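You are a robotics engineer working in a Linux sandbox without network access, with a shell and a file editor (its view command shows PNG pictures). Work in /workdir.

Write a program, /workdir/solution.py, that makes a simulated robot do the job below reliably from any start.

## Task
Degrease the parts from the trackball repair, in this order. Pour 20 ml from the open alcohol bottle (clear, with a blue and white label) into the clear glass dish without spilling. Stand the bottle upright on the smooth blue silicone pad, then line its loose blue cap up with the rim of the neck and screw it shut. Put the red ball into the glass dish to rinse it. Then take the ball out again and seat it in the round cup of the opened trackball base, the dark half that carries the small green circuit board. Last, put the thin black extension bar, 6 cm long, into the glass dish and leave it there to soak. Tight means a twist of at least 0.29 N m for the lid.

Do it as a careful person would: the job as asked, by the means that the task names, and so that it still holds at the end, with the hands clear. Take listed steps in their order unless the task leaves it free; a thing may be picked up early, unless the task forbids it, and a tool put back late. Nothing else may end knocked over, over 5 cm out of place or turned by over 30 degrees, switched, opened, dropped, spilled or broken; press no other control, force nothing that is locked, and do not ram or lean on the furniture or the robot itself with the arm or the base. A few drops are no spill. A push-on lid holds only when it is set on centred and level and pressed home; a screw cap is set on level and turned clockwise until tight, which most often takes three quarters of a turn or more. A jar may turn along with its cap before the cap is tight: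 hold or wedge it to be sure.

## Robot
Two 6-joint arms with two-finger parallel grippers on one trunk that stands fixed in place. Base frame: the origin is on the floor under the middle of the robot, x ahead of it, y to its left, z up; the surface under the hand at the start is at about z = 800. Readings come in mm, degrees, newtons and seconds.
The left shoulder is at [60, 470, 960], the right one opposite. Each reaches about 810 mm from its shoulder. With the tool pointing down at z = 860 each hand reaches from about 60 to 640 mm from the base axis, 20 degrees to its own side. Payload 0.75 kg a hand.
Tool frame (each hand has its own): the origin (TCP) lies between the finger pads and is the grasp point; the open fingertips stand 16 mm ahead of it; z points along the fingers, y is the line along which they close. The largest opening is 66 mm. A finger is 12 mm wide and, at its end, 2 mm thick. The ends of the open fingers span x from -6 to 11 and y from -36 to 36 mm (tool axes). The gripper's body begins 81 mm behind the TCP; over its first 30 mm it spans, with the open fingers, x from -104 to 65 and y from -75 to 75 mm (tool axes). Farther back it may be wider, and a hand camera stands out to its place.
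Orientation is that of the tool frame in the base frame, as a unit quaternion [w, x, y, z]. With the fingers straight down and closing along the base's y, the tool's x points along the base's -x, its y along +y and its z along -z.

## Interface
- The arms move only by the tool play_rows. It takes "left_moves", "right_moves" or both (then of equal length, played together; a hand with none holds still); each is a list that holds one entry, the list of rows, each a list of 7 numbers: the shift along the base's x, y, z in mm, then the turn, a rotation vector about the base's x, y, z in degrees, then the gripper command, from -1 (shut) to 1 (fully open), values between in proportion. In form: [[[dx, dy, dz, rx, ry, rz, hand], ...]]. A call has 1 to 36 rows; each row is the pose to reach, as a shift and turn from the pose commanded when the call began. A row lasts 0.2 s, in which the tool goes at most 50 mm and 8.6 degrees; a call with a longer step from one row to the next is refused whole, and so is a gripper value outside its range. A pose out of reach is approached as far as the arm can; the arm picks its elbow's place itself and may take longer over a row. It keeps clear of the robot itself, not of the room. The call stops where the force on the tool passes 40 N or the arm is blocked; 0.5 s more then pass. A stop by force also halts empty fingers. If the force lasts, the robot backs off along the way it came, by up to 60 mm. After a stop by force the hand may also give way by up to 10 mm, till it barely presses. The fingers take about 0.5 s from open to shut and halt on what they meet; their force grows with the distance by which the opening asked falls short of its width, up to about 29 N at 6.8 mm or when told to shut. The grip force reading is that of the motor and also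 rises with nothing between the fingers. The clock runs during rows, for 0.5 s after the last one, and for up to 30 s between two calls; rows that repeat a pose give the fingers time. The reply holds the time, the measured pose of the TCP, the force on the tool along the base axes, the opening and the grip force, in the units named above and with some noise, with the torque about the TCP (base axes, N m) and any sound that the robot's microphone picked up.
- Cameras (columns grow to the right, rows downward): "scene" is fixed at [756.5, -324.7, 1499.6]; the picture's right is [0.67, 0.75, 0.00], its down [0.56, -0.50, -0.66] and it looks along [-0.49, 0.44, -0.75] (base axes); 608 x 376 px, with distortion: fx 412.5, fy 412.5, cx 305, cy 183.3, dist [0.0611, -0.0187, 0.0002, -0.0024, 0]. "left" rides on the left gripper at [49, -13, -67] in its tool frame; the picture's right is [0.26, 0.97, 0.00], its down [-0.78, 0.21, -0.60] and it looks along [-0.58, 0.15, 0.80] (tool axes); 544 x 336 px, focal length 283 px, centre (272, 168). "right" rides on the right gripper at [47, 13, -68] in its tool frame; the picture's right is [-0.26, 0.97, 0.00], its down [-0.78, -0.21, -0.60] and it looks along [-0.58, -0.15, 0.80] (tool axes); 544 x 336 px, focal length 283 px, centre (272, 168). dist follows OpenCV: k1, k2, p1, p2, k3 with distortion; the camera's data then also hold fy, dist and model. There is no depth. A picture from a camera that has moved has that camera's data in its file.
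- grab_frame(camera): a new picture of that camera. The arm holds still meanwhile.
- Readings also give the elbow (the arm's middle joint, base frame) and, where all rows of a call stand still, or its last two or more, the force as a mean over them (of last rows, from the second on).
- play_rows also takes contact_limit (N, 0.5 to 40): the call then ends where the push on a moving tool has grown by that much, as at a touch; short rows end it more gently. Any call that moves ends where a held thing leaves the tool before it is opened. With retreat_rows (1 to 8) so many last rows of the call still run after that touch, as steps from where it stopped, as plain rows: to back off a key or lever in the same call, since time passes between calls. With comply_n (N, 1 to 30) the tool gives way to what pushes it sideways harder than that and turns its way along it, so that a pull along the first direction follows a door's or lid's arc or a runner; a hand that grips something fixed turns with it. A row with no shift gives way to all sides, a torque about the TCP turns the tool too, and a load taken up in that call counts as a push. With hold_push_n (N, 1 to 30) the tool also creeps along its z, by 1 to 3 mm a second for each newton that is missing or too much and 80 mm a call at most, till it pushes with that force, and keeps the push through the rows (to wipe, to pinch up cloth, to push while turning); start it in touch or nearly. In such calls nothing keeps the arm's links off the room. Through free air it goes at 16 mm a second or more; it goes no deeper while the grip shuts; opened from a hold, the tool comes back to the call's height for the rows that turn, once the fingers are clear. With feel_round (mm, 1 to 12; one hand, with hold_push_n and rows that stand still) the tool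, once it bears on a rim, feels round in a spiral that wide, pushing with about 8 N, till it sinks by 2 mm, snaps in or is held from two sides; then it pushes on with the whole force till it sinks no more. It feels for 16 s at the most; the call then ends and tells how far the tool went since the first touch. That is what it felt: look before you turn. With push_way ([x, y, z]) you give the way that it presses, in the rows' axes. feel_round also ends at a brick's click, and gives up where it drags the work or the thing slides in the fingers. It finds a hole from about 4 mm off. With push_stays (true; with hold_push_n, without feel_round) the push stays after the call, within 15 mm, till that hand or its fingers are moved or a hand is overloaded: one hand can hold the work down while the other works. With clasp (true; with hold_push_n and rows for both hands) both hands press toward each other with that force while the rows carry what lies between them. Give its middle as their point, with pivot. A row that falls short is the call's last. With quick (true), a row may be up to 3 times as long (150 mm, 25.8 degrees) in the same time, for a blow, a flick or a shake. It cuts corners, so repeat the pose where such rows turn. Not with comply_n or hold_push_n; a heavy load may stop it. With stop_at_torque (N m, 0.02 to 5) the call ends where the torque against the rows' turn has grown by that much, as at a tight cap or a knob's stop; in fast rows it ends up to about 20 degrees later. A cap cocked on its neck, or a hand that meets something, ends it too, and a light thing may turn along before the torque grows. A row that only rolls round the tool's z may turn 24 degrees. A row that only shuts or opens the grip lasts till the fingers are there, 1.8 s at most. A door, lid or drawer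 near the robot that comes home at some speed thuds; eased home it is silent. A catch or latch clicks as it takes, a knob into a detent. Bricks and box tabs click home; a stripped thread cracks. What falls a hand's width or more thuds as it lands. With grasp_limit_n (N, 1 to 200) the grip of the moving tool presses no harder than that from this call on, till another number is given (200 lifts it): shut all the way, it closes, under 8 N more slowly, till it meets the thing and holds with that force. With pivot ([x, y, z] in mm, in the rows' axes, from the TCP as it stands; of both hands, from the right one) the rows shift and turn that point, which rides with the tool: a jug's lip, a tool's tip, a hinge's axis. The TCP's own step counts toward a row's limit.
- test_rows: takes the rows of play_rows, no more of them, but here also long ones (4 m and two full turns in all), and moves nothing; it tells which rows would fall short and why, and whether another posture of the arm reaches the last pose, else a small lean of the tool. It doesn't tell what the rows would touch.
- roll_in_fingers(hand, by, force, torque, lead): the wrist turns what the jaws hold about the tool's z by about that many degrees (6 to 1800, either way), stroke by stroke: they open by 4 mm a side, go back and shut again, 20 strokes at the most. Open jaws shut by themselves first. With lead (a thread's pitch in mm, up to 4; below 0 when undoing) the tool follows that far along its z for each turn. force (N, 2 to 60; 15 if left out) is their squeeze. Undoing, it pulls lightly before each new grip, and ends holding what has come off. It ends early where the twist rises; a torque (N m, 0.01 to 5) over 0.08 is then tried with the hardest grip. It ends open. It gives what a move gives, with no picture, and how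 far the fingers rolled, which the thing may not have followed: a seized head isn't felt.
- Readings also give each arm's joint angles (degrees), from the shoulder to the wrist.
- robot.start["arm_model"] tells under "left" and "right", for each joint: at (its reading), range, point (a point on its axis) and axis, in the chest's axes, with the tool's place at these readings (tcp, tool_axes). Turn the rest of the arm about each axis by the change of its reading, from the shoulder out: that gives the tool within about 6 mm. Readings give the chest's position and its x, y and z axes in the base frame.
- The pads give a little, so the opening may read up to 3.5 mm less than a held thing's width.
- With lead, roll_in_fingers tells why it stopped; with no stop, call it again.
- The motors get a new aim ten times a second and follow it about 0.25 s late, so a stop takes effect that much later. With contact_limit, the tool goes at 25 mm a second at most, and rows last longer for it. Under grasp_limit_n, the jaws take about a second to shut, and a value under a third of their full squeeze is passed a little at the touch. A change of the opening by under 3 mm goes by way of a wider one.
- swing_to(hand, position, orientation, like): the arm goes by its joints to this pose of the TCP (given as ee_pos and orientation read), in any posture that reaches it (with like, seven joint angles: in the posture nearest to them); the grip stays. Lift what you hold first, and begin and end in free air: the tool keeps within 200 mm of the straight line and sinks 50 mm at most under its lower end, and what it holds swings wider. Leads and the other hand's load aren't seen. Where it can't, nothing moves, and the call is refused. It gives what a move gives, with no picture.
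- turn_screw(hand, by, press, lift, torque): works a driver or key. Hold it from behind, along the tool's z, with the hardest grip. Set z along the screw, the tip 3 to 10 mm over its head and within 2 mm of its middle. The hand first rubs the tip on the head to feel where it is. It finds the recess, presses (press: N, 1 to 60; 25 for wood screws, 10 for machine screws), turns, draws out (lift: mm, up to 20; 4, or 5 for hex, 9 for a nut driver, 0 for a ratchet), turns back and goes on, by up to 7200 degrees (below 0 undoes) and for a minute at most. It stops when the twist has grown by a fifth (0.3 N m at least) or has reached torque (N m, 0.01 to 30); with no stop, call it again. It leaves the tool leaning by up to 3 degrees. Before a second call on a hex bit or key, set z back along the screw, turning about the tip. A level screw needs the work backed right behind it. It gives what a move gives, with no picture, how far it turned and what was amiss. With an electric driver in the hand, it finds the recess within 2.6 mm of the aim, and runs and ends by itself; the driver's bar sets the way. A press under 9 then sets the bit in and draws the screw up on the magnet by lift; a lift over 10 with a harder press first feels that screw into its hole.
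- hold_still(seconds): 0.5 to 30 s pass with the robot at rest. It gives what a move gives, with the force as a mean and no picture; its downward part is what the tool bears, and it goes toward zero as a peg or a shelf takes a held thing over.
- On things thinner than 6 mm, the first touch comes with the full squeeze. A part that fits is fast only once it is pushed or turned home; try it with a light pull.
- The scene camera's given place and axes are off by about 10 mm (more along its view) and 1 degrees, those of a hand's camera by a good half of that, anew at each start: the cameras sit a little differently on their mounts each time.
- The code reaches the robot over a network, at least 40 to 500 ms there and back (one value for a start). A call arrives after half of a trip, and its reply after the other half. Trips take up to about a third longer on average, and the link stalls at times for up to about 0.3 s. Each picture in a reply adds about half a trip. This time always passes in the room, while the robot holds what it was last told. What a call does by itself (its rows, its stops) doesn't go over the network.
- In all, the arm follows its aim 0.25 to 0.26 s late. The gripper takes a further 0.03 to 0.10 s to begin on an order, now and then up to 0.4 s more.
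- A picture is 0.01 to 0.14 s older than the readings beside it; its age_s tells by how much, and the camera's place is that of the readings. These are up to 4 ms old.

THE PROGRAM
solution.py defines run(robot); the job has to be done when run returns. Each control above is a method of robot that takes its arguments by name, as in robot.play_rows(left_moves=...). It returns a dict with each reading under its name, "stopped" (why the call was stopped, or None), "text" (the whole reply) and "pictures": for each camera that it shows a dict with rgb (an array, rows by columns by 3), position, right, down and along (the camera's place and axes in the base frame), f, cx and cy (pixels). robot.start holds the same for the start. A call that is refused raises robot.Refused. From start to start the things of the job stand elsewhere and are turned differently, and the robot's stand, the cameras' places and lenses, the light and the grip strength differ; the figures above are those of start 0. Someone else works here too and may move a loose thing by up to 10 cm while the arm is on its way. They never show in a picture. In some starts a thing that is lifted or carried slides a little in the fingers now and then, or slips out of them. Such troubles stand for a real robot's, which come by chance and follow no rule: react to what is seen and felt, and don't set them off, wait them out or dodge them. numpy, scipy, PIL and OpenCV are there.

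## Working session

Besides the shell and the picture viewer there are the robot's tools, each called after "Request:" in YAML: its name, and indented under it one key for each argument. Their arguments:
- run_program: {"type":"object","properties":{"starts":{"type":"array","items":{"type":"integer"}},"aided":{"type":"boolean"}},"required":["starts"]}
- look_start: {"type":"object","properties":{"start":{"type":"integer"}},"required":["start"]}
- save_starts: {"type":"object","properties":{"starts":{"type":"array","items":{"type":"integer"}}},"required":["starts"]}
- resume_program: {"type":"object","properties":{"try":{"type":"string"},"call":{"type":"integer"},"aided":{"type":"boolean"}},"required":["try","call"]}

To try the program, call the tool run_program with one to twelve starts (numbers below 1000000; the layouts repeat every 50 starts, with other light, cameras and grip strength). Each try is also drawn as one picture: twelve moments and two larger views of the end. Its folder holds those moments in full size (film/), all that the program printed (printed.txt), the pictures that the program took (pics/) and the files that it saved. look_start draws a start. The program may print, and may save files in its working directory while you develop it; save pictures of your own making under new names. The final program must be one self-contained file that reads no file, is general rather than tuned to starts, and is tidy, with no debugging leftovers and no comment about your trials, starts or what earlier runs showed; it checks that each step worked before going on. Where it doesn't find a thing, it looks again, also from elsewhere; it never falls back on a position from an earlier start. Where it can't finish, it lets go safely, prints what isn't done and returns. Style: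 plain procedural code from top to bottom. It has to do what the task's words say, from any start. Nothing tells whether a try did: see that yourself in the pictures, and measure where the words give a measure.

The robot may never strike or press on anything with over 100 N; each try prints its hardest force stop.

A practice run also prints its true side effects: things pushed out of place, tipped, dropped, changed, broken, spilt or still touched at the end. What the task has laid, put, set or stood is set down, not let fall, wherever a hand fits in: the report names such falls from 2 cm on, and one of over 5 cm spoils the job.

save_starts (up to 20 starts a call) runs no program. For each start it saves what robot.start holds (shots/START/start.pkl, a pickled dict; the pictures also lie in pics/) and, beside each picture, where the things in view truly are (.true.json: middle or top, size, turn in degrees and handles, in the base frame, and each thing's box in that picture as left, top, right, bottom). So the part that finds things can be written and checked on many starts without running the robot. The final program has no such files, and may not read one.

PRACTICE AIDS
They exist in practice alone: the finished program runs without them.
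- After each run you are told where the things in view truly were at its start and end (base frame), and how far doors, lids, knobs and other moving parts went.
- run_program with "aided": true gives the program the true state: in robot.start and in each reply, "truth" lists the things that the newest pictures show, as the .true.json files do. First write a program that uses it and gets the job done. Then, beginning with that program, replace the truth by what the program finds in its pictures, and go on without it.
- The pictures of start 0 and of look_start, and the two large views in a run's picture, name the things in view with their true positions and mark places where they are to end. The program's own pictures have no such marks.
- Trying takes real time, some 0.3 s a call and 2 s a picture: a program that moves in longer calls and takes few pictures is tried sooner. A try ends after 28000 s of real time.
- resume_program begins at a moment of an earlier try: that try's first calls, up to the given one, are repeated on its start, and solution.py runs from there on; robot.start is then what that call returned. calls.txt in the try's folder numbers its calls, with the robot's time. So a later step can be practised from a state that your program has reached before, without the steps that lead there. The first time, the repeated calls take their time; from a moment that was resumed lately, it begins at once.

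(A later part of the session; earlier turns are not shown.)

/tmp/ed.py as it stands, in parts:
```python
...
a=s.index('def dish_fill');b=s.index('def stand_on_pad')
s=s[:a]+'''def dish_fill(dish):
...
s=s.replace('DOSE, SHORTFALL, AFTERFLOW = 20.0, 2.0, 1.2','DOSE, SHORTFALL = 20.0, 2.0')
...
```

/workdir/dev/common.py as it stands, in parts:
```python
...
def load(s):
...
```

```bash
cd /workdir/dev && python3 - <<'E'
import pickle
G=pickle.load(open('/workdir/runs/042_start457/log.pkl','rb'))
for c,e in enumerate(G):
    if not 76<c<192: continue
    r=e[1] if e[0] in('pic','start') else e[2]
    t=[t for t in r.get('truth') or [] if t['name']=='alcohol bottle']
    if t and (c%3==0 or e[0]=='pic'):
        rd=r.get('read',r);print(c,e[0][:4],t[0].get('centre'),t[0].get('tilt'),rd.get('right_finger_gap'),rd.get('right_finger_force'),rd.get('time_s'),end=' | ')
E
grep "watch_tilt" ../runs/042_start457/out.txt | grep kin; grep -h "^< watch" ../runs/04*/out.txt | awk '{printf "%.1f ", $5-$3; if (NR%3==0) printf "| "}'
```

```text
78 play [299.0, -12.0, 882.0] 0 41.8 30.9 205.5 | 79 pic [298.0, -12.0, 882.0] 0 41.8 30.9 205.5 | 81 play [329.0, -46.0, 885.0] 1 41.8 30.4 210.2 | 84 play [374.0, -96.0, 884.0] 2 41.8 30.8 216.2 | 87 play [416.0, -143.0, 884.0] 2 41.8 30.0 222.1 | 90 play [429.0, -199.0, 884.0] 2 41.8 31.1 228.1 | 93 play [399.0, -247.0, 884.0] 2 41.8 30.7 234.0 | 96 pic [384.0, -262.0, 885.0] 2 41.7 31.4 236.9 | 99 play [350.0, -227.0, 892.0] 43 41.8 30.7 243.4 | 102 play [307.0, -206.0, 886.0] 52 41.5 30.0 249.3 | 105 pic [304.0, -207.0, 878.0] 62 41.5 30.4 252.4 | 107 pic [304.0, -207.0, 879.0] 62 41.5 30.6 258.3 | 108 pic [305.0, -207.0, 879.0] 62 41.5 30.6 258.3 | 109 pic [305.0, -207.0, 879.0] 62 41.5 30.6 258.3 | 110 pic [305.0, -207.0, 879.0] 62 41.5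 30.6 258.3 | 111 play [303.0, -208.0, 876.0] 65 41.5 29.5 262.0 | 114 play [300.0, -209.0, 868.0] 73 41.5 30.4 267.9 | 116 pic [301.0, -209.0, 868.0] 73 41.5 30.0 268.9 | 117 pic [301.0, -209.0, 868.0] 73 41.5 30.0 268.9 | 120 play [300.0, -210.0, 863.0] 78 41.5 29.8 274.9 | 121 pic [300.0, -210.0, 863.0] 78 41.5 29.8 274.9 | 122 pic [300.0, -210.0, 863.0] 78 41.5 29.8 274.9 | 123 play [299.0, -211.0, 861.0] 80 41.5 29.9 277.8 | 125 pic [299.0, -211.0, 862.0] 80 41.5 29.6 278.8 | 126 play [298.0, -211.0, 862.0] 80 41.5 30.2 281.2 | 129 hold [306.0, -205.0, 858.0] 77 41.5 29.7 290.1 | 130 pic [307.0, -205.0, 858.0] 77 41.5 29.7 290.1 | 132 pic [307.0, -205.0, 858.0] 77 41.5 30.2 292.8 | 135 play [304.0, -206.0, 858.0] 75 41.6 30.0 299.2 | 137 pic [304.0, -206.0, 857.0] 75 41.6 30.1 304.0 | 138 hold [304.0, -206.0, 857.0] 75 41.6 30.3 306.7 | 139 pic [304.0, -206.0, 857.0] 75 41.6 30.3 306.7 | 141 play [292.0, -217.0, 864.0] 79 41.6 30.8 311.1 | 144 pic [302.0, -209.0, 859.0] 76 41.6 30.5 317.9 | 146 pic [302.0, -208.0, 858.0] 76 41.6 30.9 320.6 | 147 play [294.0, -215.0, 863.0] 79 41.6 30.4 322.9 | 150 hold [300.0, -210.0, 859.0] 76 41.6 30.7 331.8 | 151 pic [300.0, -210.0, 859.0] 76 41.6 30.7 331.8 | 153 pic [300.0, -210.0, 859.0] 76 41.6 30.6 334.5 | 156 play [298.0, -212.0, 860.0] 77 41.6 30.2 340.9 | 158 pic [298.0, -212.0, 860.0] 77 41.6 30.3 345.6 | 159 hold [298.0, -212.0, 860.0] 77 41.6 30.4 348.3 | 160 pic [298.0, -212.0, 860.0] 77 41.6 30.4 348.3 | 162 play [304.0, -208.0, 880.0] 56 41.6 30.2 352.1 | 165 play [315.0, -223.0, 883.0] 51 41.6 30.4 360.4 | 168 play [351.0, -206.0, 892.0] 35 41.6 30.2 366.4 | 171 play [365.0, -138.0, 895.0] 19 41.6 30.2 372.3 | 174 play [378.0, -67.0, 885.0] 2 41.6 30.3 378.3 | 177 play [395.0, -3.0, 878.0] 5 41.6 30.1 384.3 | 180 play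 [411.0, 59.0, 875.0] 5 41.6 29.9 390.3 | 183 play [420.0, 100.0, 875.0] 4 41.6 30.9 395.2 | 184 pic [420.0, 100.0, 875.0] 4 41.6 30.9 395.2 | 185 pic [420.0, 100.0, 875.0] 4 41.6 30.9 395.2 | 186 play [419.0, 100.0, 866.0] 1 41.6 30.0 397.3 | 189 play [420.0, 101.0, 857.0] 0 65.6 0.0 401.5 | < watch_tilt 62.72 kin 62.89
< watch_tilt 73.59 kin 73.81
< watch_tilt 78.17 kin 78.47
< watch_tilt 62.83 kin 65.44
< watch_tilt 73.31 kin 76.05
< watch_tilt 78.31 kin 81.20
0.3 0.6 0.4 | -1.0 -1.1 -1.2 | -0.5 -0.4 -0.4 | -0.6 -0.5 -0.5 | 0.1 -0.0 -0.2 | -0.2 -0.3 -0.1 | 0.5 0.6 0.5 | -1.3 -1.3 -1.3 | -0.6 -1.0 -0.8 | 0.2 0.1 -0.1 | -0.7 -0.8 -0.6 | -0.3 -0.4 -0.3 | -0.9 -0.7 -0.6 | -0.8 -0.2 -0.2 | 0.9 0.1 0.3 | -0.2 -0.4 -0.3 | -0.4 -0.7 -0.1 | 0.3 0.3 0.2 | -0.4 -0.4 -0.2 | -0.0 0.1 -0.1 | -0.5 -0.5 -0.4 | -0.4 -0.4 -0.5 | -0.8 -0.7 -0.7 | 0.2 0.2 0.3 | 2.6 2.7 2.9 | -0.2 0.0 -0.0 | -0.1 -0.2 -0.2 | -0.4 -0.3 -0.4 | -1.0 -1.3 -1.0 | -0.4 -0.3 -0.3 | -0.4 0.2 0.2 | -0.2 -0.1 -0.1 | -0.1 -0.2 -0.2 | 
```

```bash
cd /workdir && cat src/p[0-9]*.py > solution.py && python3 -m py_compile solution.py && awk 'length>120{print FILENAME":"FNR": "length}' solution.py; (python3 -m pyflakes solution.py 2>&1 | head); python3 - <<'E'
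import ast,re,builtins,symtable
src=open('/workdir/solution.py').read();t=ast.parse(src)
top=set()
for n in t.body:
    if isinstance(n,(ast.FunctionDef,ast.ClassDef)): top.add(n.name)
    elif isinstance(n,ast.Assign): top|={x.id for tg in n.targets for x in ast.walk(tg) if isinstance(x,ast.Name)}
    elif isinstance(n,(ast.Import,ast.ImportFrom)): top|={a.asname or a.name for a in n.names}
loads={x.id for x in ast.walk(t) if isinstance(x,ast.Name) and isinstance(x.ctx,ast.Load)}
print('unused top',top-loads)
def walk(s):
    for y in s.get_symbols():
        if y.is_global() and y.is_referenced() and y.get_name() not in top and not hasattr(builtins,y.get_name()): print('undefined',s.get_name(),y.get_name())
    for c in s.get_children(): walk(c)
walk(symtable.symtable(src,'s','exec'))
for f in ast.walk(t):
    if isinstance(f,ast.FunctionDef):
        L={x.id for x in ast.walk(f) if isinstance(x,ast.Name) and isinstance(x.ctx,ast.Load)}
        S={x.id for x in ast.walk(f) if isinstance(x,ast.Name) and isinstance(x.ctx,ast.Store)}|{a.arg for a in f.args.args}
        if S-L-{'_'}: print('unused local',f.name,S-L-{'_'})
print(re.findall(r'.*(?:truth|open\(|pickle|debug|TODO).*',src))
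E
grep -n "#" solution.py | grep -v -- "-----"
```

```text
python3.13: No module named pyflakes
unused top set()
undefined top a
undefined top x
undefined top y
undefined top z
undefined top r
unused local balance_colours {'values'}
[]
24:STRETCHED = 39.0  # with the elbow straighter than this, the joints' friction alone can pass for a collision
26:# How far a joint's aim must lead to move it down (first row) or up (second row) its range.
287:    path += path[-1:] * 3  # the arm trails its aim, and would cut the corner
337:# A calibration holds 6 joint offsets, a shift of the arm's foot, and the camera's shift and turn.
553:# A colour is the least of some mixes of log red, green and blue, and counts between two bounds.
593:# Each thing's origin is under its middle; that of the trackball base is under its cup.
612:# Pairs of points with more of a colour at the first than at the second.
797:# Poses (place, yaw, lean, roll) of the right hand, mirrored for the left, that turn every joint over the table.
801:# How well a thing must match its looks, and what share of its edges must be found from afar and from close by.
1066:MENISCUS = 1.5  # how much deeper the liquid looks at the dish's wall than it is
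1068:LIP_HEAD = 2.3  # how far the liquid stands over the lip when the flow has died down
1069:READY = 2.5  # how far short of the dose's tilt the bottle waits for its first dip
1070:BOTTLE_PACE = 4.0, 4.0  # so slow that a bottle which slides down onto the bench is not dragged over
1071:WINDOW = 86.0  # the gap between the ends of the label
1354:CAP_DEPTH = 12.0  # how far the cap's middle is held ahead of the grasp point
1355:CAP_SEAT = BOTTLE_HEIGHT - 10  # where its rim rests on the thread
1500:BALL_DEPTH = 10.0  # how far the ball's middle is held ahead of the grasp point
1501:MEETING = np.array([280, 0, TABLE + 75])  # where one hand passes the ball to the other
```

Request:
run_program:
  starts: [40,41,42,43,44,45,46,47,48,49]

```text
start 40: the program ran to its end; ended at 799 s after 433 calls; force stops 0; side effects: none; picture: runs/043_start40/film.png
truly, at the start (base frame, mm): alcohol bottle middle [364.0, 36.0, 854.0], turned 29.0 degrees; glass dish middle [404.0, -112.0, 811.0], turned 6.0 degrees; blue silicone pad top [420.0, 150.0, 803.0], turned -90.0 degrees; red trackball ball middle [500.0, -190.0, 824.0], turned -90.0 degrees; trackball's ball cup top [591.0, 45.0, 807.0], turned -90.0 degrees; black extension bar middle [558.0, -50.0, 807.0], turned -90.0 degrees; small white dish middle [500.0, -190.0, 810.0], turned -90.0 degrees; lid middle [460.0, 20.0, 808.0], turned -90.0 degrees; battery test button middle [512.0, -250.0, 819.0], slid to -0.0 (shut 0.0, open 2.0); blue silicone pad middle [420.0, 150.0, 801.0], turned -90.0 degrees; battery tester middle [550.0, -250.0, 816.0], turned -90.0 degrees; grey and purple screwdriver middle [645.0, -84.0, 814.0], turned 97.0 degrees; trackball base middle [614.0, 29.0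, 814.0], turned -90.0 degrees; cooling fan rotor middle [560.0, -390.0, 810.0], turned to -0.0 degrees (shut 0.0, open 360.0); small cooling fan middle [560.0, -390.0, 809.0], turned -90.0 degrees; steel screw dish middle [665.0, -285.0, 809.0], turned -90.0 degrees
truly, at the end (base frame, mm): alcohol bottle middle [416.0, 141.0, 857.0], turned 24.0 degrees; glass dish middle [405.0, -110.0, 811.0], turned 5.0 degrees; blue silicone pad top [421.0, 150.0, 803.0], turned -90.0 degrees; red trackball ball middle [591.0, 45.0, 824.0], turned -56.0 degrees; trackball's ball cup top [591.0, 45.0, 807.0], turned -90.0 degrees; black extension bar middle [407.0, -109.0, 808.0], turned -73.0 degrees; lid middle [416.0, 141.0, 907.0], turned 14.0 degrees; battery test button middle [512.0, -250.0, 819.0], slid to -0.0 (shut 0.0, open 2.0); blue silicone pad middle [421.0, 150.0, 801.0], turned -90.0 degrees; cooling fan rotor middle [560.0, -390.0, 810.0], turned to -0.0 degrees (shut 0.0, open 360.0); small cooling fan middle [560.0, -390.0, 809.0], turned -90.0 degrees; small white dish middle [500.0, -190.0, 810.0], turned -90.0 degrees; battery tester middle [550.0, -250.0, 816.0], turned -90.0 degrees; battery charger middle [570.0, -530.0, 819.0], turned -90.0 degrees
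truly, parts that move: battery test button slides from 0 (shut) to 2 (open) mm: -0 at the start, -0 to -0 on the way, -0 at the end; cooling fan rotor turns from 0 (shut) to 360 (open) degrees: -0 at the start, -0 to -0 on the way, -0 at the end; crocodile clip jaw turns from 0 (shut) to 24 (open) degrees: -0 at the start, -0 to -0 on the way, -0 at the end; scroll wheel turns from 0 (shut) to 360 (open) degrees: 0 at the start, 0 to 0 on the way, 0 at the end; battery tester contact slides from 0 (shut) to 3 (open) mm: -0 at the start, -0 to -0 on the way, -0 at the end; button board screw turns from 0 (shut) to 360 (open) degrees: 360 at the start, 360 to 360 on the way, 360 at the end; red tactile button slides from 0 (shut) to 0 (open) mm: -0 at the start, -0 to -0 on the way, -0 at the end; far board screw turns from 0 (shut) to 360 (open) degrees: 360 at the start, 360 to 360 on the way, 360 at the end
Poured 19.8 ml.
The job is done.

start 41: the program ran to its end; ended at 703 s after 378 calls; force stops 0; side effects: none; picture: runs/043_start41/film.png
truly, at the start (base frame, mm): alcohol bottle middle [343.0, -157.0, 854.0], turned -122.0 degrees; glass dish middle [440.0, -140.0, 811.0], turned -90.0 degrees; blue silicone pad top [420.0, 100.0, 803.0], turned -90.0 degrees; red trackball ball middle [500.0, -240.0, 824.0], turned -90.0 degrees; trackball's ball cup top [591.0, -5.0, 807.0], turned -90.0 degrees; black extension bar middle [558.0, -100.0, 807.0], turned -90.0 degrees; blue silicone pad middle [420.0, 100.0, 801.0], turned -90.0 degrees; lid middle [460.0, -30.0, 808.0], turned -90.0 degrees; trackball base middle [614.0, -21.0, 814.0], turned -90.0 degrees; green grid mat middle [651.0, 49.0, 801.0], turned -90.0 degrees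; crocodile clip jaw middle [685.0, 97.0, 816.0], turned to -0.0 degrees (shut 0.0, open 24.0); steel crocodile clip middle [685.0, 99.0, 813.0], turned -90.0 degrees; small white dish middle [500.0, -240.0, 810.0], turned -90.0 degrees; grey and purple screwdriver middle [645.0, -134.0, 814.0], turned 97.0 degrees; scroll wheel middle [702.0, 18.0, 821.0], turned to 0.0 degrees (shut 0.0, open 360.0); 1.9 mm cross screwdriver bit middle [702.0, 88.0, 815.0], turned -90.0 degrees
truly, at the end (base frame, mm): alcohol bottle middle [423.0, 101.0, 857.0], turned -112.0 degrees; glass dish middle [441.0, -139.0, 811.0], turned -90.0 degrees; blue silicone pad top [421.0, 100.0, 803.0], turned -90.0 degrees; red trackball ball middle [592.0, -4.0, 824.0], turned -67.0 degrees; trackball's ball cup top [592.0, -4.0, 807.0], turned -90.0 degrees; black extension bar middle [435.0, -141.0, 808.0], turned -80.0 degrees; lid middle [423.0, 101.0, 907.0], turned 1.0 degrees; battery test button middle [512.0, -300.0, 819.0], slid to -0.0 (shut 0.0, open 2.0); small white dish middle [500.0, -240.0, 810.0], turned -90.0 degrees; battery tester middle [550.0, -300.0, 816.0], turned -90.0 degrees; cooling fan rotor middle [560.0, -440.0, 810.0], turned to -0.0 degrees (shut 0.0, open 360.0); small cooling fan middle [560.0, -440.0, 809.0], turned -90.0 degrees; blue silicone pad middle [421.0, 100.0, 801.0], turned -90.0 degrees
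truly, parts that move: crocodile clip jaw turns from 0 (shut) to 24 (open) degrees: -0 at the start, -0 to -0 on the way, -0 at the end; scroll wheel turns from 0 (shut) to 360 (open) degrees: 0 at the start, 0 to 0 on the way, 0 at the end; battery test button slides from 0 (shut) to 2 (open) mm: -0 at the start, -0 to -0 on the way, -0 at the end; cooling fan rotor turns from 0 (shut) to 360 (open) degrees: -0 at the start, -0 to -0 on the way, -0 at the end; battery tester contact slides from 0 (shut) to 3 (open) mm: -0 at the start, -0 to -0 on the way, -0 at the end; button board screw turns from 0 (shut) to 360 (open) degrees: 360 at the start, 360 to 360 on the way, 360 at the end; near board screw turns from 0 (shut) to 360 (open) degrees: 360 at the start, 360 to 360 on the way, 360 at the end; red tactile button slides from 0 (shut) to 0 (open) mm: -0 at the start, -0 to -0 on the way, -0 at the end
Poured 19.7 ml.
The job is done.

start 42: the program ran to its end; ended at 817 s after 416 calls; force stops 0; side effects: none; picture: runs/043_start42/film.png
truly, at the start (base frame, mm): alcohol bottle middle [245.0, -41.0, 854.0], turned -94.0 degrees; glass dish middle [399.0, -82.0, 811.0], turned 2.0 degrees; blue silicone pad top [420.0, 150.0, 803.0], turned -90.0 degrees; red trackball ball middle [500.0, -190.0, 824.0], turned -90.0 degrees; trackball's ball cup top [591.0, 45.0, 807.0], turned -90.0 degrees; black extension bar middle [558.0, -50.0, 807.0], turned -90.0 degrees; battery test button middle [512.0, -250.0, 819.0], slid to -0.0 (shut 0.0, open 2.0); small white dish middle [500.0, -190.0, 810.0], turned -90.0 degrees; blue silicone pad middle [420.0, 150.0, 801.0], turned -90.0 degrees; battery tester middle [550.0, -250.0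, 816.0], turned -90.0 degrees; lid middle [460.0, 20.0, 808.0], turned -90.0 degrees; cooling fan rotor middle [560.0, -390.0, 810.0], turned to -0.0 degrees (shut 0.0, open 360.0); small cooling fan middle [560.0, -390.0, 809.0], turned -90.0 degrees; grey and purple screwdriver middle [645.0, -84.0, 814.0], turned 97.0 degrees; steel screw dish middle [665.0, -285.0, 809.0], turned -90.0 degrees; cooling fan lead middle [694.0, -331.0, 860.0]
truly, at the end (base frame, mm): alcohol bottle middle [417.0, 144.0, 857.0], turned -110.0 degrees; glass dish middle [399.0, -82.0, 811.0], turned 2.0 degrees; blue silicone pad top [420.0, 150.0, 803.0], turned -90.0 degrees; red trackball ball middle [594.0, 49.0, 824.0], turned -45.0 degrees; trackball's ball cup top [594.0, 49.0, 807.0], turned -93.0 degrees; black extension bar middle [400.0, -84.0, 808.0], turned -71.0 degrees; lid middle [417.0, 144.0, 907.0], turned 14.0 degrees; battery test button middle [512.0, -250.0, 819.0], slid to -0.0 (shut 0.0, open 2.0); blue silicone pad middle [420.0, 150.0, 801.0], turned -90.0 degrees; cooling fan rotor middle [560.0, -390.0, 810.0], turned to -0.0 degrees (shut 0.0, open 360.0); small cooling fan middle [560.0, -390.0, 809.0], turned -90.0 degrees; small white dish middle [500.0, -190.0, 810.0], turned -90.0 degrees; charge button middle [540.0, -550.0, 825.0], slid to -0.0 (shut 0.0, open 2.0); battery tester middle [550.0, -250.0, 816.0], turned -90.0 degrees; battery charger middle [570.0, -530.0, 819.0], turned -90.0 degrees; rechargeable battery middle [516.0, -650.0, 811.0], turned -90.0 degrees
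truly, parts that move: battery test button slides from 0 (shut) to 2 (open) mm: -0 at the start, -0 to -0 on the way, -0 at the end; cooling fan rotor turns from 0 (shut) to 360 (open) degrees: -0 at the start, -0 to -0 on the way, -0 at the end; charge button slides from 0 (shut) to 2 (open) mm: -0 at the start, -0 to -0 on the way, -0 at the end; scroll wheel turns from 0 (shut) to 360 (open) degrees: 0 at the start, 0 to 0 on the way, 0 at the end; crocodile clip jaw turns from 0 (shut) to 24 (open) degrees: -0 at the start, -0 to -0 on the way, -0 at the end; battery tester contact slides from 0 (shut) to 3 (open) mm: -0 at the start, -0 to -0 on the way, -0 at the end; button board screw turns from 0 (shut) to 360 (open) degrees: 360 at the start, 360 to 360 on the way, 360 at the end; left silver button slides from 0 (shut) to 0 (open) mm: -0 at the start, -0 to -0 on the way, -0 at the end
Poured 19.5 ml.
The job is done.

start 43: the program ran to its end; ended at 712 s after 411 calls; force stops 0; side effects: none; picture: runs/043_start43/film.png
truly, at the start (base frame, mm): alcohol bottle middle [281.0, 68.0, 854.0], turned 161.0 degrees; glass dish middle [404.0, -121.0, 811.0], turned -55.0 degrees; blue silicone pad top [420.0, 100.0, 803.0], turned -90.0 degrees; red trackball ball middle [500.0, -240.0, 824.0], turned -90.0 degrees; trackball's ball cup top [591.0, -5.0, 807.0], turned -90.0 degrees; black extension bar middle [558.0, -100.0, 807.0], turned -90.0 degrees; blue silicone pad middle [420.0, 100.0, 801.0], turned -90.0 degrees; lid middle [460.0, -30.0, 808.0], turned -90.0 degrees; small white dish middle [500.0, -240.0, 810.0], turned -90.0 degrees; battery test button middle [512.0, -300.0, 819.0], slid to -0.0 (shut 0.0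, open 2.0); battery tester middle [550.0, -300.0, 816.0], turned -90.0 degrees; grey and purple screwdriver middle [645.0, -134.0, 814.0], turned 97.0 degrees; trackball base middle [614.0, -21.0, 814.0], turned -90.0 degrees; 2.2 mm cross screwdriver bit middle [702.0, -127.0, 813.0], turned 97.0 degrees
truly, at the end (base frame, mm): alcohol bottle middle [422.0, 104.0, 857.0], turned 149.0 degrees; glass dish middle [404.0, -120.0, 811.0], turned -55.0 degrees; blue silicone pad top [421.0, 100.0, 803.0], turned -90.0 degrees; red trackball ball middle [591.0, -5.0, 824.0], turned -70.0 degrees; trackball's ball cup top [591.0, -5.0, 807.0], turned -90.0 degrees; black extension bar middle [405.0, -117.0, 808.0], turned -75.0 degrees; lid middle [422.0, 104.0, 907.0], turned -3.0 degrees; battery test button middle [512.0, -300.0, 819.0], slid to -0.0 (shut 0.0, open 2.0); small white dish middle [500.0, -240.0, 810.0], turned -90.0 degrees; battery tester middle [550.0, -300.0, 816.0], turned -90.0 degrees; cooling fan rotor middle [560.0, -440.0, 810.0], turned to -0.0 degrees (shut 0.0, open 360.0); small cooling fan middle [560.0, -440.0, 809.0], turned -90.0 degrees; blue silicone pad middle [421.0, 100.0, 801.0], turned -90.0 degrees
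truly, parts that move: battery test button slides from 0 (shut) to 2 (open) mm: -0 at the start, -0 to -0 on the way, -0 at the end; scroll wheel turns from 0 (shut) to 360 (open) degrees: 0 at the start, 0 to 0 on the way, 0 at the end; crocodile clip jaw turns from 0 (shut) to 24 (open) degrees: -0 at the start, -0 to -0 on the way, -0 at the end; battery tester contact slides from 0 (shut) to 3 (open) mm: -0 at the start, -0 to -0 on the way, -0 at the end; cooling fan rotor turns from 0 (shut) to 360 (open) degrees: -0 at the start, -0 to -0 on the way, -0 at the end; near board screw turns from 0 (shut) to 360 (open) degrees: 360 at the start, 360 to 360 on the way, 360 at the end; button board screw turns from 0 (shut) to 360 (open) degrees: 360 at the start, 360 to 360 on the way, 360 at the end
Poured 19.8 ml.
The job is done.

start 44: the program ran to its end; ended at 921 s after 411 calls; force stops 0; side effects: none; picture: runs/043_start44/film.png
truly, at the start (base frame, mm): alcohol bottle middle [303.0, -28.0, 854.0], turned -94.0 degrees; glass dish middle [364.0, -143.0, 811.0], turned -152.0 degrees; blue silicone pad top [420.0, 150.0, 803.0], turned -90.0 degrees; red trackball ball middle [500.0, -190.0, 824.0], turned -90.0 degrees; trackball's ball cup top [591.0, 45.0, 807.0], turned -90.0 degrees; black extension bar middle [558.0, -50.0, 807.0], turned -90.0 degrees; blue silicone pad middle [420.0, 150.0, 801.0], turned -90.0 degrees; lid middle [460.0, 20.0, 808.0], turned -90.0 degrees; small white dish middle [500.0, -190.0, 810.0], turned -90.0 degrees; battery test button middle [512.0, -250.0, 819.0], slid to -0.0 (shut 0.0, open 2.0); battery tester middle [550.0, -250.0, 816.0], turned -90.0 degrees; trackball base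 middle [614.0, 29.0, 814.0], turned -90.0 degrees; green grid mat middle [651.0, 99.0, 801.0], turned -90.0 degrees; grey and purple screwdriver middle [645.0, -84.0, 814.0], turned 97.0 degrees; crocodile clip jaw middle [685.0, 147.0, 816.0], turned to -0.0 degrees (shut 0.0, open 24.0); cooling fan rotor middle [560.0, -390.0, 810.0], turned to -0.0 degrees (shut 0.0, open 360.0)
truly, at the end (base frame, mm): alcohol bottle middle [416.0, 144.0, 857.0], turned -100.0 degrees; glass dish middle [365.0, -142.0, 811.0], turned -152.0 degrees; blue silicone pad top [420.0, 150.0, 803.0], turned -90.0 degrees; red trackball ball middle [592.0, 47.0, 824.0], turned -48.0 degrees; trackball's ball cup top [592.0, 47.0, 807.0], turned -91.0 degrees; black extension bar middle [359.0, -146.0, 808.0], turned -73.0 degrees; lid middle [416.0, 144.0, 907.0], turned 31.0 degrees; battery test button middle [512.0, -250.0, 819.0], slid to -0.0 (shut 0.0, open 2.0); blue silicone pad middle [420.0, 150.0, 801.0], turned -90.0 degrees; cooling fan rotor middle [560.0, -390.0, 810.0], turned to -0.0 degrees (shut 0.0, open 360.0); small cooling fan middle [560.0, -390.0, 809.0], turned -90.0 degrees; small white dish middle [500.0, -190.0, 810.0], turned -90.0 degrees; charge button middle [540.0, -550.0, 825.0], slid to -0.0 (shut 0.0, open 2.0); battery tester middle [550.0, -250.0, 816.0], turned -90.0 degrees; battery charger middle [570.0, -530.0, 819.0], turned -90.0 degrees
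truly, parts that move: battery test button slides from 0 (shut) to 2 (open) mm: -0 at the start, -0 to -0 on the way, -0 at the end; crocodile clip jaw turns from 0 (shut) to 24 (open) degrees: -0 at the start, -0 to -0 on the way, -0 at the end; cooling fan rotor turns from 0 (shut) to 360 (open) degrees: -0 at the start, -0 to -0 on the way, -0 at the end; charge button slides from 0 (shut) to 2 (open) mm: -0 at the start, -0 to -0 on the way, -0 at the end; scroll wheel turns from 0 (shut) to 360 (open) degrees: 0 at the start, 0 to 0 on the way, 0 at the end; battery tester contact slides from 0 (shut) to 3 (open) mm: -0 at the start, -0 to -0 on the way, -0 at the end; button board screw turns from 0 (shut) to 360 (open) degrees: 360 at the start, 360 to 360 on the way, 360 at the end; left silver button slides from 0 (shut) to 0 (open) mm: -0 at the start, -0 to -0 on the way, -0 at the end
Poured 20.5 ml.
The job is done.

start 45: the program ran to its end; ended at 795 s after 400 calls; force stops 0; side effects: none; picture: runs/043_start45/film.png
truly, at the start (base frame, mm): alcohol bottle middle [298.0, -14.0, 854.0], turned -167.0 degrees; glass dish middle [354.0, -173.0, 811.0], turned 29.0 degrees; blue silicone pad top [420.0, 150.0, 803.0], turned -90.0 degrees; red trackball ball middle [500.0, -190.0, 824.0], turned -90.0 degrees; trackball's ball cup top [591.0, 45.0, 807.0], turned -90.0 degrees; black extension bar middle [558.0, -50.0, 807.0], turned -90.0 degrees; blue silicone pad middle [420.0, 150.0, 801.0], turned -90.0 degrees; lid middle [460.0, 20.0, 808.0], turned -90.0 degrees; trackball base middle [614.0, 29.0, 814.0], turned -90.0 degrees; battery test button middle [512.0, -250.0, 819.0], slid to -0.0 (shut 0.0, open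 2.0); small white dish middle [500.0, -190.0, 810.0], turned -90.0 degrees; green grid mat middle [651.0, 99.0, 801.0], turned -90.0 degrees; small nut socket middle [685.0, 178.0, 815.0], turned -90.0 degrees; battery tester middle [550.0, -250.0, 816.0], turned -90.0 degrees; grey and purple screwdriver middle [645.0, -84.0, 814.0], turned 97.0 degrees; scroll wheel middle [702.0, 68.0, 821.0], turned to 0.0 degrees (shut 0.0, open 360.0)
truly, at the end (base frame, mm): alcohol bottle middle [413.0, 141.0, 857.0], turned -174.0 degrees; glass dish middle [354.0, -173.0, 811.0], turned 29.0 degrees; blue silicone pad top [420.0, 150.0, 803.0], turned -90.0 degrees; red trackball ball middle [591.0, 45.0, 824.0], turned -45.0 degrees; trackball's ball cup top [591.0, 45.0, 807.0], turned -90.0 degrees; black extension bar middle [355.0, -172.0, 808.0], turned -81.0 degrees; lid middle [413.0, 141.0, 907.0], turned 14.0 degrees; battery test button middle [512.0, -250.0, 819.0], slid to -0.0 (shut 0.0, open 2.0); blue silicone pad middle [420.0, 150.0, 801.0], turned -90.0 degrees; cooling fan rotor middle [560.0, -390.0, 810.0], turned to -0.0 degrees (shut 0.0, open 360.0); small cooling fan middle [560.0, -390.0, 809.0], turned -90.0 degrees; small white dish middle [500.0, -190.0, 810.0], turned -90.0 degrees; charge button middle [540.0, -550.0, 825.0], slid to -0.0 (shut 0.0, open 2.0); battery tester middle [550.0, -250.0, 816.0], turned -90.0 degrees; battery charger middle [570.0, -530.0, 819.0], turned -90.0 degrees
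truly, parts that move: battery test button slides from 0 (shut) to 2 (open) mm: -0 at the start, -0 to -0 on the way, -0 at the end; scroll wheel turns from 0 (shut) to 360 (open) degrees: 0 at the start, 0 to 0 on the way, 0 at the end; cooling fan rotor turns from 0 (shut) to 360 (open) degrees: -0 at the start, -0 to -0 on the way, -0 at the end; charge button slides from 0 (shut) to 2 (open) mm: -0 at the start, -0 to -0 on the way, -0 at the end; crocodile clip jaw turns from 0 (shut) to 24 (open) degrees: -0 at the start, -0 to -0 on the way, -0 at the end; battery tester contact slides from 0 (shut) to 3 (open) mm: -0 at the start, -0 to -0 on the way, -0 at the end; button board screw turns from 0 (shut) to 360 (open) degrees: 360 at the start, 360 to 360 on the way, 360 at the end; left silver button slides from 0 (shut) to 0 (open) mm: -0 at the start, -0 to -0 on the way, -0 at the end
Poured 19.5 ml.
The job is done.

start 46: the program ran to its end; ended at 935 s after 480 calls; force stops 0; side effects: none; picture: runs/043_start46/film.png
truly, at the start (base frame, mm): alcohol bottle middle [394.0, 51.0, 854.0], turned 44.0 degrees; glass dish middle [370.0, -48.0, 811.0], turned -15.0 degrees; blue silicone pad top [420.0, 200.0, 803.0], turned -90.0 degrees; red trackball ball middle [500.0, -140.0, 824.0], turned -90.0 degrees; trackball's ball cup top [591.0, 95.0, 807.0], turned -90.0 degrees; black extension bar middle [558.0, 0.0, 807.0], turned -90.0 degrees; blue silicone pad middle [420.0, 200.0, 801.0], turned -90.0 degrees; lid middle [460.0, 70.0, 808.0], turned -90.0 degrees; small white dish middle [500.0, -140.0, 810.0], turned -90.0 degrees; battery test button middle [512.0, -200.0, 819.0], slid to -0.0 (shut 0.0, open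 2.0); battery tester contact middle [548.0, -200.0, 828.0], slid to -0.0 (shut 0.0, open 3.0); battery tester middle [550.0, -200.0, 816.0], turned -90.0 degrees; trackball base middle [614.0, 79.0, 814.0], turned -90.0 degrees; green grid mat middle [651.0, 149.0, 801.0], turned -90.0 degrees; grey and purple screwdriver middle [645.0, -34.0, 814.0], turned 97.0 degrees
truly, at the end (base frame, mm): alcohol bottle middle [408.0, 181.0, 857.0], turned 30.0 degrees; glass dish middle [370.0, -48.0, 811.0], turned -15.0 degrees; blue silicone pad top [421.0, 201.0, 803.0], turned -90.0 degrees; red trackball ball middle [591.0, 95.0, 824.0], turned -57.0 degrees; trackball's ball cup top [591.0, 95.0, 807.0], turned -90.0 degrees; black extension bar middle [375.0, -52.0, 808.0], turned -180.0 degrees; lid middle [408.0, 181.0, 907.0], turned 27.0 degrees; blue silicone pad middle [421.0, 201.0, 801.0], turned -90.0 degrees; charge button middle [540.0, -500.0, 825.0], slid to -0.0 (shut 0.0, open 2.0); battery test button middle [512.0, -200.0, 819.0], slid to -0.0 (shut 0.0, open 2.0); cooling fan rotor middle [560.0, -340.0, 810.0], turned to -0.0 degrees (shut 0.0, open 360.0); small cooling fan middle [560.0, -340.0, 809.0], turned -90.0 degrees; battery charger middle [570.0, -480.0, 819.0], turned -90.0 degrees; battery tester contact middle [548.0, -200.0, 828.0], slid to -0.0 (shut 0.0, open 3.0); rechargeable battery middle [516.0, -600.0, 811.0], turned -90.0 degrees; small white dish middle [500.0, -140.0, 810.0], turned -90.0 degrees
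truly, parts that move: battery test button slides from 0 (shut) to 2 (open) mm: -0 at the start, -0 to -0 on the way, -0 at the end; battery tester contact slides from 0 (shut) to 3 (open) mm: -0 at the start, -0 to -0 on the way, -0 at the end; charge button slides from 0 (shut) to 2 (open) mm: -0 at the start, -0 to -0 on the way, -0 at the end; cooling fan rotor turns from 0 (shut) to 360 (open) degrees: -0 at the start, -0 to -0 on the way, -0 at the end; scroll wheel turns from 0 (shut) to 360 (open) degrees: 0 at the start, 0 to 0 on the way, 0 at the end; button board screw turns from 0 (shut) to 360 (open) degrees: 360 at the start, 360 to 360 on the way, 360 at the end; crocodile clip jaw turns from 0 (shut) to 24 (open) degrees: -0 at the start, -0 to -0 on the way, -0 at the end; red tactile button slides from 0 (shut) to 0 (open) mm: -0 at the start, -0 to -0 on the way, -0 at the end
Poured 19.7 ml.
The job is done.

start 47: the program ran to its end; ended at 895 s after 418 calls; force stops 0; side effects: none; picture: runs/043_start47/film.png
truly, at the start (base frame, mm): alcohol bottle middle [289.0, 69.0, 854.0], turned 66.0 degrees; glass dish middle [357.0, -45.0, 811.0], turned -77.0 degrees; blue silicone pad top [420.0, 150.0, 803.0], turned -90.0 degrees; red trackball ball middle [500.0, -190.0, 824.0], turned -90.0 degrees; trackball's ball cup top [591.0, 45.0, 807.0], turned -90.0 degrees; black extension bar middle [558.0, -50.0, 807.0], turned -90.0 degrees; blue silicone pad middle [420.0, 150.0, 801.0], turned -90.0 degrees; lid middle [460.0, 20.0, 808.0], turned -90.0 degrees; small white dish middle [500.0, -190.0, 810.0], turned -90.0 degrees; battery test button middle [512.0, -250.0, 819.0], slid to -0.0 (shut 0.0,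 open 2.0); trackball base middle [614.0, 29.0, 814.0], turned -90.0 degrees; green grid mat middle [651.0, 99.0, 801.0], turned -90.0 degrees; battery tester middle [550.0, -250.0, 816.0], turned -90.0 degrees; crocodile clip jaw middle [685.0, 147.0, 816.0], turned to -0.0 degrees (shut 0.0, open 24.0); small nut socket middle [685.0, 178.0, 815.0], turned -90.0 degrees; scroll wheel middle [702.0, 68.0, 821.0], turned to 0.0 degrees (shut 0.0, open 360.0)
truly, at the end (base frame, mm): alcohol bottle middle [415.0, 136.0, 857.0], turned 115.0 degrees; glass dish middle [360.0, -48.0, 811.0], turned -76.0 degrees; blue silicone pad top [420.0, 150.0, 803.0], turned -90.0 degrees; red trackball ball middle [594.0, 48.0, 824.0], turned -70.0 degrees; trackball's ball cup top [594.0, 48.0, 807.0], turned -92.0 degrees; black extension bar middle [359.0, -49.0, 808.0], turned -67.0 degrees; lid middle [415.0, 136.0, 907.0], turned 11.0 degrees; battery test button middle [512.0, -250.0, 819.0], slid to -0.0 (shut 0.0, open 2.0); blue silicone pad middle [420.0, 150.0, 801.0], turned -90.0 degrees; cooling fan rotor middle [560.0, -390.0, 810.0], turned to -0.0 degrees (shut 0.0, open 360.0); small cooling fan middle [560.0, -390.0, 809.0], turned -90.0 degrees; small white dish middle [500.0, -190.0, 810.0], turned -90.0 degrees; battery tester middle [550.0, -250.0, 816.0], turned -90.0 degrees; battery charger middle [570.0, -530.0, 819.0], turned -90.0 degrees
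truly, parts that move: battery test button slides from 0 (shut) to 2 (open) mm: -0 at the start, -0 to -0 on the way, -0 at the end; crocodile clip jaw turns from 0 (shut) to 24 (open) degrees: -0 at the start, -0 to -0 on the way, -0 at the end; scroll wheel turns from 0 (shut) to 360 (open) degrees: 0 at the start, 0 to 0 on the way, 0 at the end; cooling fan rotor turns from 0 (shut) to 360 (open) degrees: -0 at the start, -0 to -0 on the way, -0 at the end; battery tester contact slides from 0 (shut) to 3 (open) mm: -0 at the start, -0 to -0 on the way, -0 at the end; button board screw turns from 0 (shut) to 360 (open) degrees: 360 at the start, 360 to 360 on the way, 360 at the end; red tactile button slides from 0 (shut) to 0 (open) mm: -0 at the start, -0 to -0 on the way, -0 at the end; far board screw turns from 0 (shut) to 360 (open) degrees: 360 at the start, 360 to 360 on the way, 360 at the end
Poured 20.5 ml.
The job is done.

start 48: the program ran to its end; ended at 756 s after 425 calls; force stops 0; side effects: none; picture: runs/043_start48/film.png
truly, at the start (base frame, mm): alcohol bottle middle [453.0, -88.0, 854.0], turned -38.0 degrees; glass dish middle [293.0, -94.0, 811.0], turned 19.0 degrees; blue silicone pad top [420.0, 150.0, 803.0], turned -90.0 degrees; red trackball ball middle [500.0, -190.0, 824.0], turned -90.0 degrees; trackball's ball cup top [591.0, 45.0, 807.0], turned -90.0 degrees; black extension bar middle [558.0, -50.0, 807.0], turned -90.0 degrees; blue silicone pad middle [420.0, 150.0, 801.0], turned -90.0 degrees; lid middle [460.0, 20.0, 808.0], turned -90.0 degrees; trackball base middle [614.0, 29.0, 814.0], turned -90.0 degrees; green grid mat middle [651.0, 99.0, 801.0], turned -90.0 degrees;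 battery test button middle [512.0, -250.0, 819.0], slid to -0.0 (shut 0.0, open 2.0); small white dish middle [500.0, -190.0, 810.0], turned -90.0 degrees; crocodile clip jaw middle [685.0, 147.0, 816.0], turned to -0.0 degrees (shut 0.0, open 24.0); grey and purple screwdriver middle [645.0, -84.0, 814.0], turned 97.0 degrees; battery tester middle [550.0, -250.0, 816.0], turned -90.0 degrees; scroll wheel middle [702.0, 68.0, 821.0], turned to 0.0 degrees (shut 0.0, open 360.0)
truly, at the end (base frame, mm): alcohol bottle middle [417.0, 140.0, 857.0], turned -57.0 degrees; glass dish middle [295.0, -95.0, 811.0], turned 20.0 degrees; blue silicone pad top [420.0, 150.0, 803.0], turned -90.0 degrees; red trackball ball middle [591.0, 45.0, 824.0], turned 15.0 degrees; trackball's ball cup top [591.0, 45.0, 807.0], turned -90.0 degrees; black extension bar middle [295.0, -94.0, 808.0], turned -62.0 degrees; lid middle [417.0, 140.0, 907.0], turned 14.0 degrees; battery test button middle [512.0, -250.0, 819.0], slid to -0.0 (shut 0.0, open 2.0); blue silicone pad middle [420.0, 150.0, 801.0], turned -90.0 degrees; cooling fan rotor middle [560.0, -390.0, 810.0], turned to -0.0 degrees (shut 0.0, open 360.0); small cooling fan middle [560.0, -390.0, 809.0], turned -90.0 degrees; small white dish middle [500.0, -190.0, 810.0], turned -90.0 degrees; battery tester middle [550.0, -250.0, 816.0], turned -90.0 degrees; battery charger middle [570.0, -530.0, 819.0], turned -90.0 degrees
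truly, parts that move: battery test button slides from 0 (shut) to 2 (open) mm: -0 at the start, -0 to -0 on the way, -0 at the end; crocodile clip jaw turns from 0 (shut) to 24 (open) degrees: -0 at the start, -0 to -0 on the way, -0 at the end; scroll wheel turns from 0 (shut) to 360 (open) degrees: 0 at the start, 0 to 0 on the way, 0 at the end; cooling fan rotor turns from 0 (shut) to 360 (open) degrees: -0 at the start, -0 to -0 on the way, -0 at the end; battery tester contact slides from 0 (shut) to 3 (open) mm: -0 at the start, -0 to -0 on the way, -0 at the end; button board screw turns from 0 (shut) to 360 (open) degrees: 360 at the start, 360 to 360 on the way, 360 at the end; right silver button slides from 0 (shut) to 0 (open) mm: -0 at the start, -0 to -0 on the way, -0 at the end; left silver button slides from 0 (shut) to 0 (open) mm: -0 at the start, -0 to -0 on the way, -0 at the end
Poured 20.2 ml.
The job is done.

start 49: the program ran to its end; ended at 781 s after 427 calls; force stops 0; side effects: none; picture: runs/043_start49/film.png
truly, at the start (base frame, mm): alcohol bottle middle [291.0, -38.0, 854.0], turned 40.0 degrees; glass dish middle [398.0, -134.0, 811.0], turned 92.0 degrees; blue silicone pad top [420.0, 100.0, 803.0], turned -90.0 degrees; red trackball ball middle [500.0, -240.0, 824.0], turned -90.0 degrees; trackball's ball cup top [591.0, -5.0, 807.0], turned -90.0 degrees; black extension bar middle [558.0, -100.0, 807.0], turned -90.0 degrees; blue silicone pad middle [420.0, 100.0, 801.0], turned -90.0 degrees; small white dish middle [500.0, -240.0, 810.0], turned -90.0 degrees; battery test button middle [512.0, -300.0, 819.0], slid to -0.0 (shut 0.0, open 2.0); lid middle [460.0, -30.0, 808.0], turned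 -90.0 degrees; battery tester middle [550.0, -300.0, 816.0], turned -90.0 degrees; cooling fan rotor middle [560.0, -440.0, 810.0], turned to -0.0 degrees (shut 0.0, open 360.0); small cooling fan middle [560.0, -440.0, 809.0], turned -90.0 degrees; grey and purple screwdriver middle [645.0, -134.0, 814.0], turned 97.0 degrees; trackball base middle [614.0, -21.0, 814.0], turned -90.0 degrees; steel screw dish middle [665.0, -335.0, 809.0], turned -90.0 degrees
truly, at the end (base frame, mm): alcohol bottle middle [421.0, 100.0, 857.0], turned 37.0 degrees; glass dish middle [398.0, -135.0, 811.0], turned 93.0 degrees; blue silicone pad top [421.0, 100.0, 803.0], turned -90.0 degrees; red trackball ball middle [591.0, -5.0, 824.0], turned -68.0 degrees; trackball's ball cup top [591.0, -5.0, 807.0], turned -90.0 degrees; black extension bar middle [399.0, -134.0, 808.0], turned -74.0 degrees; lid middle [421.0, 100.0, 907.0], turned -15.0 degrees; battery test button middle [512.0, -300.0, 819.0], slid to -0.0 (shut 0.0, open 2.0); small white dish middle [500.0, -240.0, 810.0], turned -90.0 degrees; battery tester middle [550.0, -300.0, 816.0], turned -90.0 degrees; cooling fan rotor middle [560.0, -440.0, 810.0], turned to -0.0 degrees (shut 0.0, open 360.0); small cooling fan middle [560.0, -440.0, 809.0], turned -90.0 degrees; blue silicone pad middle [421.0, 100.0, 801.0], turned -90.0 degrees; charge button middle [540.0, -600.0, 825.0], slid to -0.0 (shut 0.0, open 2.0); battery charger middle [570.0, -580.0, 819.0], turned -90.0 degrees
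truly, parts that move: battery test button slides from 0 (shut) to 2 (open) mm: -0 at the start, -0 to -0 on the way, -0 at the end; cooling fan rotor turns from 0 (shut) to 360 (open) degrees: -0 at the start, -0 to -0 on the way, -0 at the end; charge button slides from 0 (shut) to 2 (open) mm: -0 at the start, -0 to -0 on the way, -0 at the end; scroll wheel turns from 0 (shut) to 360 (open) degrees: 0 at the start, 0 to 0 on the way, 0 at the end; battery tester contact slides from 0 (shut) to 3 (open) mm: -0 at the start, -0 to -0 on the way, -0 at the end; crocodile clip jaw turns from 0 (shut) to 24 (open) degrees: -0 at the start, -0 to -0 on the way, -0 at the end; button board screw turns from 0 (shut) to 360 (open) degrees: 360 at the start, 360 to 360 on the way, 360 at the end; near board screw turns from 0 (shut) to 360 (open) degrees: 360 at the start, 360 to 360 on the way, 360 at the end
Poured 20.1 ml.
The job is done.
```

```bash
cd /workdir && ls runs | tail -12 && ls runs/043_start48 && cat src/p[0-9]*.py | diff - solution.py && echo same && wc -l solution.py
```

```text
042_start471
042_start472
043_start40
043_start41
043_start42
043_start43
043_start44
043_start45
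043_start46
043_start47
043_start48
043_start49
calls.txt
film
film.png
pics
printed.txt
solution.py
same
1730 solution.py
```

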